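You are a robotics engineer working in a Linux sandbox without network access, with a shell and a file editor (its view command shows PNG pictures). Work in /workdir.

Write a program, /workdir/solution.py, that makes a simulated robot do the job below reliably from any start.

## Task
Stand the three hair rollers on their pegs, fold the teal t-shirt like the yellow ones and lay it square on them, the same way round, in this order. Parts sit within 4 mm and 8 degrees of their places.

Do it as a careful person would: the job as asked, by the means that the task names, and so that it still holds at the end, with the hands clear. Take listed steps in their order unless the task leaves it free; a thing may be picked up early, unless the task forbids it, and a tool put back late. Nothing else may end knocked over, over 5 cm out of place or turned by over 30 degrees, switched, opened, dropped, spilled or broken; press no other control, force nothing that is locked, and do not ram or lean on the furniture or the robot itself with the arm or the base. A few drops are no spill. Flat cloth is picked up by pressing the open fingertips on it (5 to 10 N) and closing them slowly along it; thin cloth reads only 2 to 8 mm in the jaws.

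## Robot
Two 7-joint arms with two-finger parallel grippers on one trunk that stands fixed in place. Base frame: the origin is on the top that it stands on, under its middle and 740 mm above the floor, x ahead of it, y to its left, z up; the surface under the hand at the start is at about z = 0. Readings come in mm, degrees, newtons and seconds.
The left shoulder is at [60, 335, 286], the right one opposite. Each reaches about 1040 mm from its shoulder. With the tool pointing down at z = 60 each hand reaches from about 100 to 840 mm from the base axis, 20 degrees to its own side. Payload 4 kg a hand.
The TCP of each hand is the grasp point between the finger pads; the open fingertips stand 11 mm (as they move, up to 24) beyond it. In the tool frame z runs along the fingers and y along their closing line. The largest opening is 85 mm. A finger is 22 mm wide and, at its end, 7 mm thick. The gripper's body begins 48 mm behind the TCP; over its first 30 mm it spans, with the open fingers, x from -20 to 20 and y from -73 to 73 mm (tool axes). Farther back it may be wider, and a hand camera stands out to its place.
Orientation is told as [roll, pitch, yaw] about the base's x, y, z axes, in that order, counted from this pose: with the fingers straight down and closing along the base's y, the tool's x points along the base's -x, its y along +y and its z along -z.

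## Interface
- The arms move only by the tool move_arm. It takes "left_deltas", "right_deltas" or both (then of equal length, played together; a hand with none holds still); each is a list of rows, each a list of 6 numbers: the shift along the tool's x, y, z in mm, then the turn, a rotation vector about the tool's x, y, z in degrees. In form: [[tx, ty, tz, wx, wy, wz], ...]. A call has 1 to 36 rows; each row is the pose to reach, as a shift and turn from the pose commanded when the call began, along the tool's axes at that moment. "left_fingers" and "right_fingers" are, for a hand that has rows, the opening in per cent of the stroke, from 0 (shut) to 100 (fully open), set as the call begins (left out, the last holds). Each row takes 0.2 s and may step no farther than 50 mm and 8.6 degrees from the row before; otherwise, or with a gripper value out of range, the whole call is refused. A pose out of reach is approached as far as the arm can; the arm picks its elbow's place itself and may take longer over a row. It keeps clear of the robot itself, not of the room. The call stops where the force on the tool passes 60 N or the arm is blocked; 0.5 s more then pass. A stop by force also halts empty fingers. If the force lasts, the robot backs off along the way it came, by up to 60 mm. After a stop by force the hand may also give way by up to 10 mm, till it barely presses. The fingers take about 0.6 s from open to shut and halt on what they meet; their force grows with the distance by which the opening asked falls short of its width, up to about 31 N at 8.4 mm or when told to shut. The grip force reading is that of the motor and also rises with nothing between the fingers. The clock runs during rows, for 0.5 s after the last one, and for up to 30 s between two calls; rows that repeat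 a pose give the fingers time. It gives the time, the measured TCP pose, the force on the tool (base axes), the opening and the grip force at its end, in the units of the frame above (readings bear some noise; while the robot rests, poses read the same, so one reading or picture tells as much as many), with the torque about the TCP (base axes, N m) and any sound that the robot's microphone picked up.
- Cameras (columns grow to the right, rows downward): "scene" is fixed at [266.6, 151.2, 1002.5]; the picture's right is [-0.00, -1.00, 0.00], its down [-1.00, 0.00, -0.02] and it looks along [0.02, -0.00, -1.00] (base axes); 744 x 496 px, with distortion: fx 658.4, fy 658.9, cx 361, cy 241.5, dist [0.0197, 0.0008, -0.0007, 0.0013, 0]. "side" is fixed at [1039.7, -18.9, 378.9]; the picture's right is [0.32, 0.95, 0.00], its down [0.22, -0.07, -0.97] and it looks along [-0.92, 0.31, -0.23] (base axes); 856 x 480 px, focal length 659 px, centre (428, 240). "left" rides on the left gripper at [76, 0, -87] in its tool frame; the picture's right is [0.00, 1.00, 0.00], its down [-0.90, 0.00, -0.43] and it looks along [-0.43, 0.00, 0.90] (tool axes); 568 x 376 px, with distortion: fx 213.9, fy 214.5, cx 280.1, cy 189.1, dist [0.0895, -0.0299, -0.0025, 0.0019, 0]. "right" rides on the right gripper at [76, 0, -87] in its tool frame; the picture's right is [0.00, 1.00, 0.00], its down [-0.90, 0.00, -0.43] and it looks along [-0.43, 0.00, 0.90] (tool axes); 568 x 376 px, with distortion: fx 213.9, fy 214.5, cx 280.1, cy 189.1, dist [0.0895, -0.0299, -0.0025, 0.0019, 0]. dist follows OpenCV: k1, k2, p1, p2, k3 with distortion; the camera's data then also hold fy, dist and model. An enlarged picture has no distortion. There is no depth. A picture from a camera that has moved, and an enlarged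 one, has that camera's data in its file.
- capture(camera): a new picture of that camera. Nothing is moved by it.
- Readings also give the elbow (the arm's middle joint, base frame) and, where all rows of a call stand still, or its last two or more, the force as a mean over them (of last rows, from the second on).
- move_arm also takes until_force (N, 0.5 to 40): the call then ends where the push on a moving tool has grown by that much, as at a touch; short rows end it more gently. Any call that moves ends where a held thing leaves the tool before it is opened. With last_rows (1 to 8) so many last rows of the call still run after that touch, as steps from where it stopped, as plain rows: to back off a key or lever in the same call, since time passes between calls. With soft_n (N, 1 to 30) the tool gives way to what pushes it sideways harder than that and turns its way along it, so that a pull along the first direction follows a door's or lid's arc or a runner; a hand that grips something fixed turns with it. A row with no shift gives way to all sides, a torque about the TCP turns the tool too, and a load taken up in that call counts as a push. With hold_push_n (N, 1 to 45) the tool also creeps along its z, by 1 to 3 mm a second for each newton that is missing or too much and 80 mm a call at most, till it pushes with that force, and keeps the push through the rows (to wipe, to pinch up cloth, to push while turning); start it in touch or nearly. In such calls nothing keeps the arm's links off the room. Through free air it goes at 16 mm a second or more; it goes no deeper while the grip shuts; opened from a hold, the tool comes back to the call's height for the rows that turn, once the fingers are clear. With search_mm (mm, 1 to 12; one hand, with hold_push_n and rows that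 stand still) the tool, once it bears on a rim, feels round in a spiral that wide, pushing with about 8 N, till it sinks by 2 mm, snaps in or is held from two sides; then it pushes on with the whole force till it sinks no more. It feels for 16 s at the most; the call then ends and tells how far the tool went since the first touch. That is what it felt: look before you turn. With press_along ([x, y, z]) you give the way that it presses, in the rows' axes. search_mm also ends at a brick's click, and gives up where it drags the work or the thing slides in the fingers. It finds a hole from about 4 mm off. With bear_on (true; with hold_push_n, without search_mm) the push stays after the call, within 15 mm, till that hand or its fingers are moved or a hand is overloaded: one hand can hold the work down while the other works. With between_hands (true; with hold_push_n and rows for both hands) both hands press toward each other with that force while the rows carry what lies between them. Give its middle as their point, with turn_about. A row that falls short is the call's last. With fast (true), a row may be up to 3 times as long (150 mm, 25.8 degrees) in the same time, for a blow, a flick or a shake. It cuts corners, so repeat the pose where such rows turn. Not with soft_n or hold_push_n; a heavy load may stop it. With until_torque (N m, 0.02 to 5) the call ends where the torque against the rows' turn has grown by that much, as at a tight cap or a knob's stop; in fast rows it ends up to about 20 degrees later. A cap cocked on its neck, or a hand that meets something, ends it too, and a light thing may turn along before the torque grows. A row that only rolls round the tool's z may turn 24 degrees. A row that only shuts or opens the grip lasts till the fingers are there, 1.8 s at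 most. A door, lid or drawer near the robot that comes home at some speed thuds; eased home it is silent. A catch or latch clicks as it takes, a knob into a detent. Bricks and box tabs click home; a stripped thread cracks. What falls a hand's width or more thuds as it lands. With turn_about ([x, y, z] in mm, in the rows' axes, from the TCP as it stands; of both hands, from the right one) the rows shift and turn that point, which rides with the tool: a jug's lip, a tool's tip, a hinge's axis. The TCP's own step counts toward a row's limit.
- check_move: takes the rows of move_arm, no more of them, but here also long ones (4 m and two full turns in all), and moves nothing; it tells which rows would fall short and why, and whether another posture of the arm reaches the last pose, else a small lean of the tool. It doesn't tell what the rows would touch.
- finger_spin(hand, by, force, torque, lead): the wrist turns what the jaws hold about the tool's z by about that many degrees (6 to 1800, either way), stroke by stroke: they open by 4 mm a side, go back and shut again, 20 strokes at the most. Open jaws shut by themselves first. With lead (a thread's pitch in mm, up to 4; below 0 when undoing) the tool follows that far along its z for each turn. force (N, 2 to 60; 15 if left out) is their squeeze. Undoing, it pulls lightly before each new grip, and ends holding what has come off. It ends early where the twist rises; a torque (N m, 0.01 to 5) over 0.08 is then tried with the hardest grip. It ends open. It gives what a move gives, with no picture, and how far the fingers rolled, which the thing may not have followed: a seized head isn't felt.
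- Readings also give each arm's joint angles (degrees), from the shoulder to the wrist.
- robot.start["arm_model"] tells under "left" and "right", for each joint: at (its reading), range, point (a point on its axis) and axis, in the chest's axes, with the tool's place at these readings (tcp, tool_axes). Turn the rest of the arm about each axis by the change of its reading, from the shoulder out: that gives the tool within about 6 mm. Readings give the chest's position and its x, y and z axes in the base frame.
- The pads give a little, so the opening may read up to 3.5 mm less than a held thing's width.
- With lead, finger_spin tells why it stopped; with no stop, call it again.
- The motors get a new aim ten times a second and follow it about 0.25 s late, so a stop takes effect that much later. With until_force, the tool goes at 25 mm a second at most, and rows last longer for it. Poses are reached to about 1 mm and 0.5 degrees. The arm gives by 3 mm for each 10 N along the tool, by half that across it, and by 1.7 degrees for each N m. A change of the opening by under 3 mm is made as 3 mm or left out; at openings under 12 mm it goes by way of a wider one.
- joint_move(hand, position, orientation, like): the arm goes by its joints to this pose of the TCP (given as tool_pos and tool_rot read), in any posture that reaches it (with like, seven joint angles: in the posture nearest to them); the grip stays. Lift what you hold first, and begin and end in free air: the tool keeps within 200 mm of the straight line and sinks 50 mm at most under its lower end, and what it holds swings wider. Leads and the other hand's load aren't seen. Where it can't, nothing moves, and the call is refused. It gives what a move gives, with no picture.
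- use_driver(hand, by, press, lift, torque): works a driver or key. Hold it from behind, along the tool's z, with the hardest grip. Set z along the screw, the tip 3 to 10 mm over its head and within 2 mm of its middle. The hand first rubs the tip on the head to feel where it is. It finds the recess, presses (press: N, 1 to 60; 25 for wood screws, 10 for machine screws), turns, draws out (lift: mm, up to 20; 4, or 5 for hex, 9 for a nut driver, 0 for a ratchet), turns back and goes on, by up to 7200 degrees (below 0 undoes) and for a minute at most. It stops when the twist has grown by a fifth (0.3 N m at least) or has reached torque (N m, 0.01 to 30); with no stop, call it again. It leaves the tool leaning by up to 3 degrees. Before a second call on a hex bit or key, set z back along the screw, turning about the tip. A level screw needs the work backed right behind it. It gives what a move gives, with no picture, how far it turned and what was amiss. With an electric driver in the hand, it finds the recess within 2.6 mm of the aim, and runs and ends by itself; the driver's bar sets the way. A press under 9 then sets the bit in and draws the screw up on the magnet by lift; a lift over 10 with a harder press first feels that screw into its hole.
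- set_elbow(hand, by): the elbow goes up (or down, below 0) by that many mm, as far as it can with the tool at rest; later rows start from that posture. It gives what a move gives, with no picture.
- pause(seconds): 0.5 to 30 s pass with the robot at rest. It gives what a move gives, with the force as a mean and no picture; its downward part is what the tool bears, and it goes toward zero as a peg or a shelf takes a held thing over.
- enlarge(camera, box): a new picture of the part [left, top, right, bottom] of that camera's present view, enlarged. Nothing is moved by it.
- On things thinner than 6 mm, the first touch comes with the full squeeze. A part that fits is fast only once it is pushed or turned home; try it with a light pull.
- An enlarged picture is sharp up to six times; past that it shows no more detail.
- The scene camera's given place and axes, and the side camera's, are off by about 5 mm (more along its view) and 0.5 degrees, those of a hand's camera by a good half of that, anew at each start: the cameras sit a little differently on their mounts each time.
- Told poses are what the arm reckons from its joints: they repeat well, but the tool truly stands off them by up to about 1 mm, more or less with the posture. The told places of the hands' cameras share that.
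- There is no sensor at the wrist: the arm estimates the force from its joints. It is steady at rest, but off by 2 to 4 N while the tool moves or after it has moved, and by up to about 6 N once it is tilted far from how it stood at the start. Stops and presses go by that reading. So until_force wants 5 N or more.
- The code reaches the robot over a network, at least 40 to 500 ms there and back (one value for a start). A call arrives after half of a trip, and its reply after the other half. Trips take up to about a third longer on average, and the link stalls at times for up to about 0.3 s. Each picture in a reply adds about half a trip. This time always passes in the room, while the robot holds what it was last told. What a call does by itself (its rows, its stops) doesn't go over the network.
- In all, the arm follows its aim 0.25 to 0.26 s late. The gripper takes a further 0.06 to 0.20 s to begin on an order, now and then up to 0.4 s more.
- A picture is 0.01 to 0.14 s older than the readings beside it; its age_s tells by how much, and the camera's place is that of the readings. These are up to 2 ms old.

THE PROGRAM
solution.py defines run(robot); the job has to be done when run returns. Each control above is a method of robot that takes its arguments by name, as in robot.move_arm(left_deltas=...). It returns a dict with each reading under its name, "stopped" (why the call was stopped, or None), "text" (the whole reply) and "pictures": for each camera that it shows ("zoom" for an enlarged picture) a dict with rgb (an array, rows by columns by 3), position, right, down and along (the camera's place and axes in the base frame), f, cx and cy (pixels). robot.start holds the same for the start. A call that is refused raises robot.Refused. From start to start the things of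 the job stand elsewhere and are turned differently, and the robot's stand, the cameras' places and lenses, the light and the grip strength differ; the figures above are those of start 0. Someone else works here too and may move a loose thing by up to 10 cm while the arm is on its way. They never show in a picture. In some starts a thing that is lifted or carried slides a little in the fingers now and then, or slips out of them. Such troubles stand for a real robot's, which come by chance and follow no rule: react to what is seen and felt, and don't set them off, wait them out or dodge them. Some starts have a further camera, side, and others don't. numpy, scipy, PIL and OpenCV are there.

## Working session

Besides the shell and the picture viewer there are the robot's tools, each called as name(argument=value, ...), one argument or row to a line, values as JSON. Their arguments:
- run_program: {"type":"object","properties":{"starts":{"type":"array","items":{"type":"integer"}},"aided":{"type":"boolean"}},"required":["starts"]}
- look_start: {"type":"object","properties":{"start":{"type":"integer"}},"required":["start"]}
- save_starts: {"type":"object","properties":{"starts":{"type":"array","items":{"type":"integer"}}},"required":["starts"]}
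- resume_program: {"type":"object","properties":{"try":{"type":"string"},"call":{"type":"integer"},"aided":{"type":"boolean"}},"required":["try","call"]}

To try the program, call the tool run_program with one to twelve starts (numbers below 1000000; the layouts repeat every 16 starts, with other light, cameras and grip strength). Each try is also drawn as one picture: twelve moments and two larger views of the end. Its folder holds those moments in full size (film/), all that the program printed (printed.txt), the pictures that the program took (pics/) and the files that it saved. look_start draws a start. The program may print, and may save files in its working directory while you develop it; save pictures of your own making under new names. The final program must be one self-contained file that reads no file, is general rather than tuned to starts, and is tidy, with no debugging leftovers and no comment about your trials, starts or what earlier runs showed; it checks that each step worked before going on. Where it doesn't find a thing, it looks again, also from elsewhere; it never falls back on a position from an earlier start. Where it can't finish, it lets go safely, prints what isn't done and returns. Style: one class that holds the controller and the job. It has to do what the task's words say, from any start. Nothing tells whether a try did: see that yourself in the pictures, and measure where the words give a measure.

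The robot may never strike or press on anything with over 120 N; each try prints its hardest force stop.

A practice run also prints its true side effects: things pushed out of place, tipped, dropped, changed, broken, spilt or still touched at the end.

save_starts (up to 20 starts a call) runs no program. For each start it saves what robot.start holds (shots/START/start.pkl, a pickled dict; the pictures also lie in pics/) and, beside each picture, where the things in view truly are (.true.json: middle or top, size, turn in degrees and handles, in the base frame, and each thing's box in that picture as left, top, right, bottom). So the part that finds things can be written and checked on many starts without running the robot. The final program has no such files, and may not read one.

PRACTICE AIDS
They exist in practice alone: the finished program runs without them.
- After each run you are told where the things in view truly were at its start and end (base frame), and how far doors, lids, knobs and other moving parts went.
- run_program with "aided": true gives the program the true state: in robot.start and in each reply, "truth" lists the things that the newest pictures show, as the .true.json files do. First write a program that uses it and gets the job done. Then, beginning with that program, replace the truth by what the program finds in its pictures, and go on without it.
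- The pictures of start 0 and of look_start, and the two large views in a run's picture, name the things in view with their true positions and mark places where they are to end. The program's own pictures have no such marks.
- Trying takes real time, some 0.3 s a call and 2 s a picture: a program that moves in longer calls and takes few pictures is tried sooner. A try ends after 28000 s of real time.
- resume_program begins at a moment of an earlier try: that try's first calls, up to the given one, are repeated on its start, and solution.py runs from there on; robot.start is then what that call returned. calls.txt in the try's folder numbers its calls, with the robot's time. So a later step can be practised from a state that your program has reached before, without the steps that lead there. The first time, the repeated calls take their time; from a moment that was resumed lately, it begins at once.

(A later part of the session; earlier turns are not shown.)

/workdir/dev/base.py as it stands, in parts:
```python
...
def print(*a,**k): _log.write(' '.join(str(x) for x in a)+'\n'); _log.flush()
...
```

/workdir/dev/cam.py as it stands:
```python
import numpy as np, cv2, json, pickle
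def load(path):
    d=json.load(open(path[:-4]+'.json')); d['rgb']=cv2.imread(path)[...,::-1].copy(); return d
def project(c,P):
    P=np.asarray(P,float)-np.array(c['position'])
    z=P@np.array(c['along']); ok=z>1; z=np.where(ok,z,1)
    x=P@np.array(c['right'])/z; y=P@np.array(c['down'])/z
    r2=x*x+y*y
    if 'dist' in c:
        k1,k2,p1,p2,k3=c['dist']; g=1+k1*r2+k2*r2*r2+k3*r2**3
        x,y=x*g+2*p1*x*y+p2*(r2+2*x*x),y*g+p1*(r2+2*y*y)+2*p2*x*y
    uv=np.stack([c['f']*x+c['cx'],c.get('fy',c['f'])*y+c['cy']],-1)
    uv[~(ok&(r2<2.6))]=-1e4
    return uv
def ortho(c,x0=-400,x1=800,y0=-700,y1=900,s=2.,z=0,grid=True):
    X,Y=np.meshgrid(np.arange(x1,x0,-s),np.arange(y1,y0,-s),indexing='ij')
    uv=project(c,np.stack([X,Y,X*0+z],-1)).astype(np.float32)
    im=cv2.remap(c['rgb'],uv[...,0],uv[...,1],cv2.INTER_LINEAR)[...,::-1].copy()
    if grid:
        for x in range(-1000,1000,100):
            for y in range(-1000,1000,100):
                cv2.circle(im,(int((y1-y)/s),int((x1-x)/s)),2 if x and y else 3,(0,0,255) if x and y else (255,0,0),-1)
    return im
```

```bash
cd /workdir; cmp solution.py dev/sol057.py && echo same; python3 dev/endv.py 057
```

```text
same
057_start244 u [-112. -104.  100.  112.] v [-124. -108.  118.  128.] fill 0.88 w [199, 207, 216, 222, 216]
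057_start253 u [-108. -100.   88.   94.] v [-129. -116.  108.  116.] fill 0.93 w [192, 192, 196, 200, 200]
057_start254 u [-117. -110.   82.   92.] v [-131. -112.  113.  120.] fill 0.89 w [193, 198, 200, 208, 201]
057_start255 u [-116. -107.   89.  101.] v [-116. -105.  120.  128.] fill 0.90 w [196, 196, 202, 213, 214]
057_start256 u [-113. -108.   92.  106.] v [-132. -113.  114.  124.] fill 0.86 w [198, 203, 212, 219, 204]
057_start257 u [-117. -107.   97.  109.] v [-132. -112.  114.  121.] fill 0.87 w [201, 204, 217, 224, 216]
057_start258 u [-113. -106.   89.   96.] v [-128. -114.  105.  112.] fill 0.92 w [197, 199, 204, 208, 206]
057_start259 u [-108. -100.   94.  108.] v [-128. -114.  113.  121.] fill 0.88 w [193, 195, 204, 214, 210]
057_start261 u [-111. -100.  103.  112.] v [-121. -108.  120.  126.] fill 0.90 w [197, 203, 212, 221, 220]
057_start262 u [-104.  -97.  103.  112.] v [-128. -112.  109.  117.] fill 0.89 w [190, 201, 209, 216, 212]
057_start264 u [-104.  -95.   96.  104.] v [-136. -122.  103.  115.] fill 0.88 w [186, 189, 201, 202, 200]
057_start266 u [-119. -107.   90.   96.] v [-120. -103.  124.  131.] fill 0.90 w [202, 201, 206, 212, 204]
```

View /tmp/b.png

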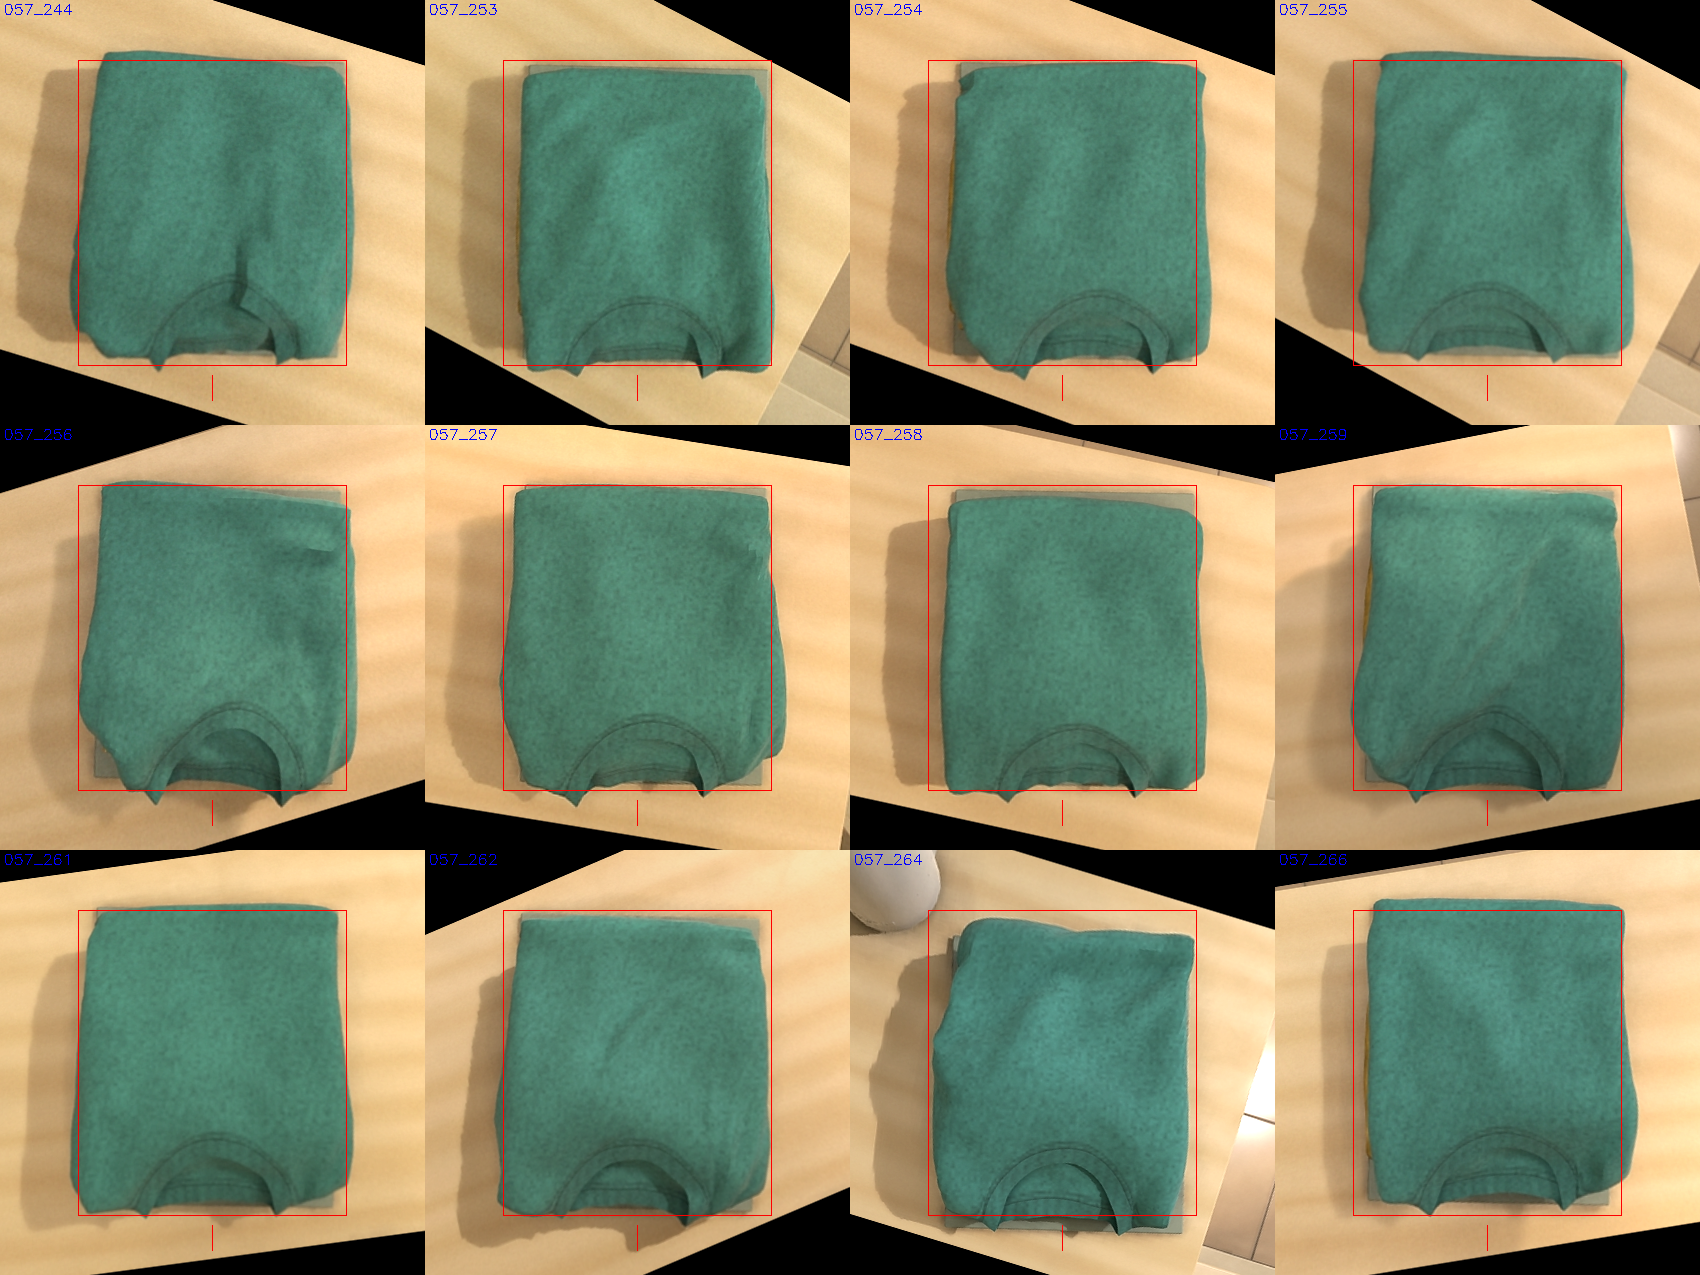

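```bash
cd /workdir && cat dev/draws.py; python3 dev/draws.py 057_start258 057_start253
```

```text
import sys; sys.path.insert(0,'/workdir/dev')
from replay import *
m=module(); out=[]
for pat in sys.argv[1:]:
  for d in sorted(glob.glob(f'/workdir/runs/{pat}*')):
    r=None
    for f in sorted(glob.glob(d+'/pics/*right.png')):
        P=np.array(json.load(open(f[:-4]+'.json'))['position']); s=int(re.findall(r'start(\d+)',d)[0]); sh=np.array([110,90.,0])*(s%16==8)
        if np.linalg.norm((P-[516,70,467]-.8*sh)[1:])>45 or abs(P[0]-516-.8*sh[0])>70: continue
        r=r or Run(d,m); j=r.j; p=r.get(f); mask=m.ndimage.binary_fill_holes(m.largest(j.mask(p,'teal',4.0)))
        if mask.sum()<3000: continue
        end,_=j.tip(mask,m.along(0),0)
        fr,gap=j.fit_edge(mask,m.frame_through(end,268,355,-42),m.SHOULDER[:-4]); _,mg=j.fit_edge(mask,m.frame_through(end,-268,355,42),m.SHOULDER[:-4]*[-1,1])
        out.append(dict(name=f"{d.split('/')[-1][1:3]}/{s}/{os.path.basename(f)[:3]}",mask=mask,rgb=m.top_view(p,4.0)[0],end=end-sh[:2],fr=fr,gap=gap,mg=mg,shift=sh))
pickle.dump(out,open('/tmp/draws.pkl','wb')); print(len(out)); ims=[]
for x in sorted(out,key=lambda x:x['gap']):
    im=np.ascontiguousarray(x['rgb'][...,::-1]); px=lambda p:(int((p[1]-m.MAP_Y[0])/2),int((p[0]-m.MAP_X[0])/2))
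    cv2.polylines(im,[np.array([px(p) for p in m.place(x['fr'],*m.SHOULDER[:-4].T)])],False,(0,0,255),1)
    a,b=(x['shift'][:2]/2).astype(int); im=np.ascontiguousarray(im[::-1,::-1][125-a:335-a,225-b:505-b])
    im=cv2.resize(im,None,fx=.68,fy=.68,interpolation=cv2.INTER_AREA)
    ok=x['gap']<min(7,x['mg']-2.5) and x['end'][0]>405
    cv2.putText(im,f"{x['name']}",(2,10),0,0.4,(255,0,0),1); cv2.putText(im,f"{x['gap']:.1f} {x['mg']:.1f} x{x['end'][0]:.0f} h{x['fr'][2]:.0f}",(2,138),0,0.42,(0,255,0) if ok else (255,255,255),1); ims.append(im)
n=10
while len(ims)%n: ims.append(ims[0]*0)
cv2.imwrite('/tmp/b.png',np.vstack([np.hstack(ims[i:i+n]) for i in range(0,len(ims),n)]))
24
```

View /tmp/b.png

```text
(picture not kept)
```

```bash
cd /workdir && python3 - <<'E'
import cv2,glob,numpy as np
ims=[]
for d in sorted(glob.glob('/workdir/runs/057_*')):
    im=cv2.imread(sorted(glob.glob(d+'/film/*.png'))[-1]); im=cv2.resize(im,(480,int(480*im.shape[0]/im.shape[1])))
    cv2.putText(im,d[-3:],(3,18),0,0.7,(0,0,255),2); ims.append(im)
h=min(i.shape[0] for i in ims)
cv2.imwrite('/tmp/c.png',np.vstack([np.hstack([i[:h] for i in ims[k:k+4]]) for k in range(0,12,4)]))
E
```

```text
(no output)
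```

View /tmp/c.png

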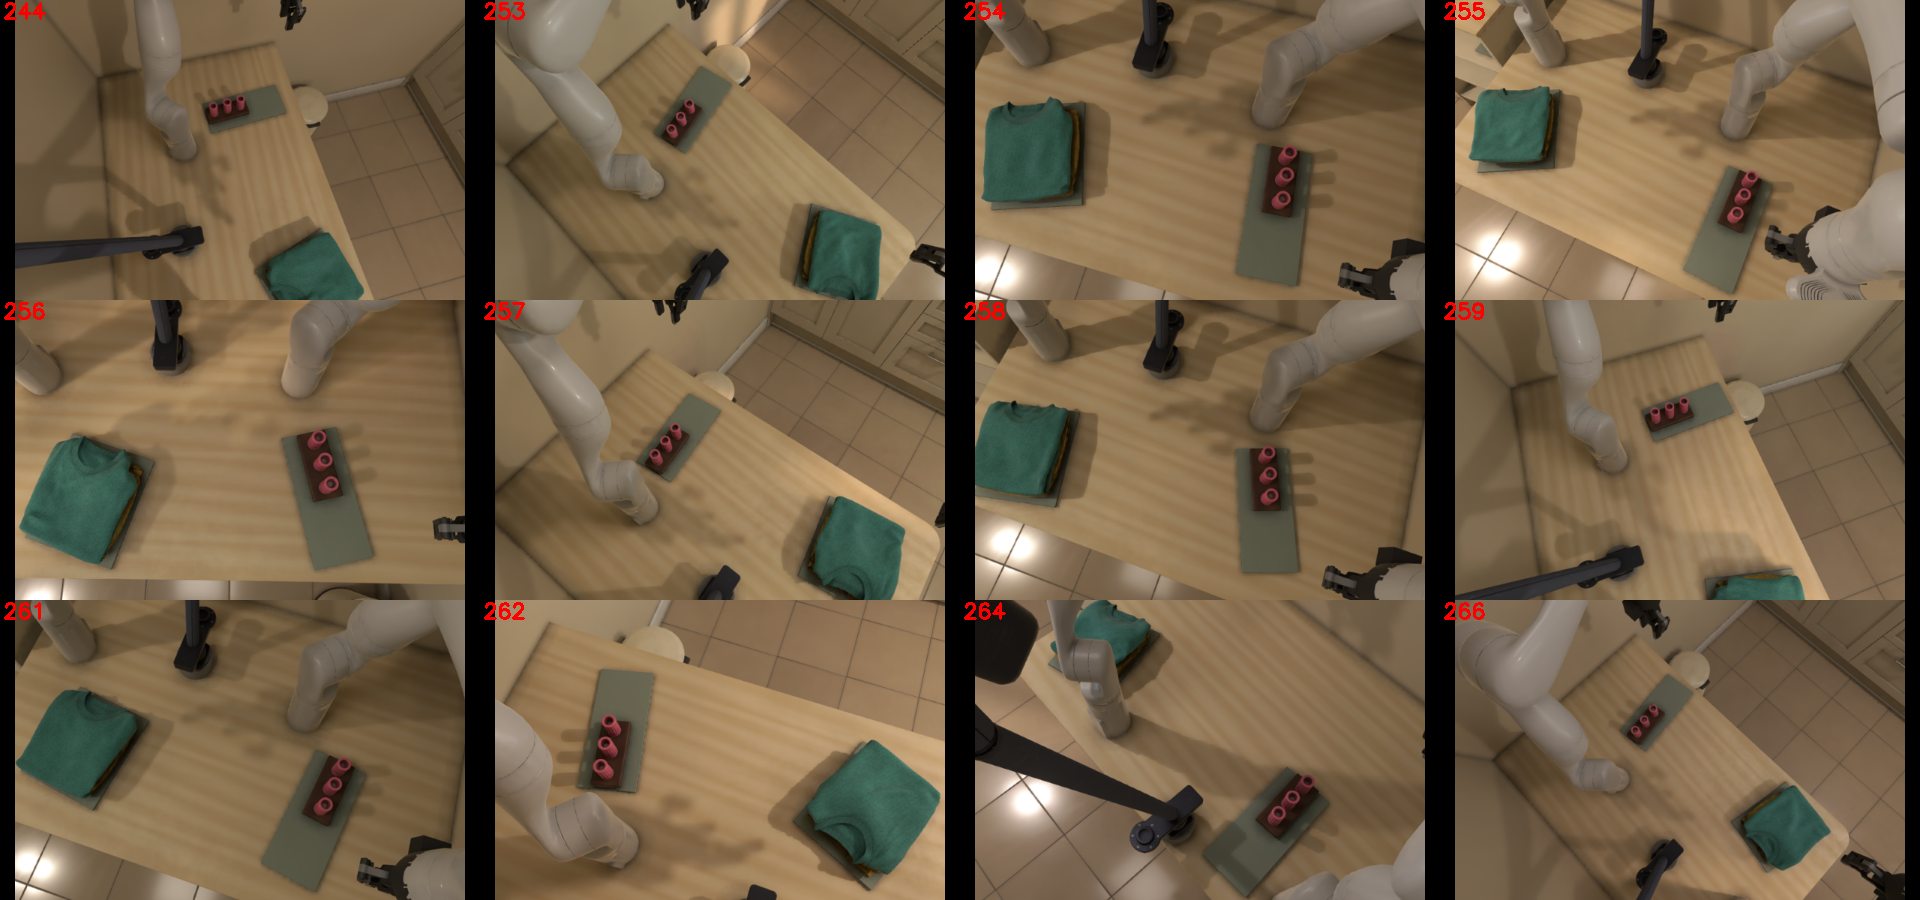

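```bash
cd /workdir && cmp solution.py runs/057_start266/solution.py && echo "file is the one that ran"; wc -l solution.py; grep -nE "open\(|pickle|truth|DEV|self\.note|self\.show|imwrite|print\(|^class |^import|^from" solution.py; grep -n "#" solution.py; python3 - <<'E'
import ast,re
s=open('/workdir/solution.py').read(); t=ast.parse(s)
names=[n.name for n in ast.walk(t) if isinstance(n,ast.FunctionDef)]+[x.id for n in t.body if isinstance(n,ast.Assign) for g in n.targets for x in ast.walk(g) if isinstance(x,ast.Name)]
print('unused:',[n for n in names if len(re.findall(r'\b'+n+r'\b',s))<2 and n!='__init__'])
E
grep -H . runs/057_*/printed.txt
```

```text
file is the one that ran
1040 solution.py
1:import itertools
3:import cv2
4:import numpy as np
5:from scipy import ndimage
6:from scipy.spatial.transform import Rotation
137:class Job:
1012:                print("Beginning again: the shirt does not lie neatly on the pile")
1014:                print(f"Beginning again: {trouble}")
1033:            print(f"Not done: {'; '.join(left_to_do)} ({trouble})")
131:# Parts of the flat shirt's outline; u counts from its middle line, v from its hem.
339:    # ---- hair rollers
404:                hint = min(pegs, key=lambda p: dist(p, self.shoulder[hand][:2]))  # the camera sees least far on that side
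521:    # ---- cloth: basic moves
609:    # ---- cloth: unfolding
729:                self.lead({"right": [[300, 70, 200] + self.shift], "left": [[300, 380, 330] + self.shift]})  # clear of the pile's edge
732:    # ---- cloth: seeing it on the table
843:    # ---- cloth: folding
944:        pile = frame_through(place(self.pile, 0, 101), 0, 105, self.pile[2] + 2)  # the far flap spreads more than the near one
1021:    # ---- the job
unused: []
runs/057_start253/printed.txt:Beginning again: the shirt's corners were not found
runs/057_start258/printed.txt:Beginning again: the shirt's corners were not found
runs/057_start258/printed.txt:Beginning again: the shirt's corners were not found
runs/057_start259/printed.txt:Beginning again: the shirt does not lie neatly on the pile
runs/057_start262/printed.txt:Beginning again: the shirt does not lie neatly on the pile
runs/057_start262/printed.txt:Beginning again: the shirt hangs in a bunch
runs/057_start264/printed.txt:Beginning again: the shirt is not in view
```

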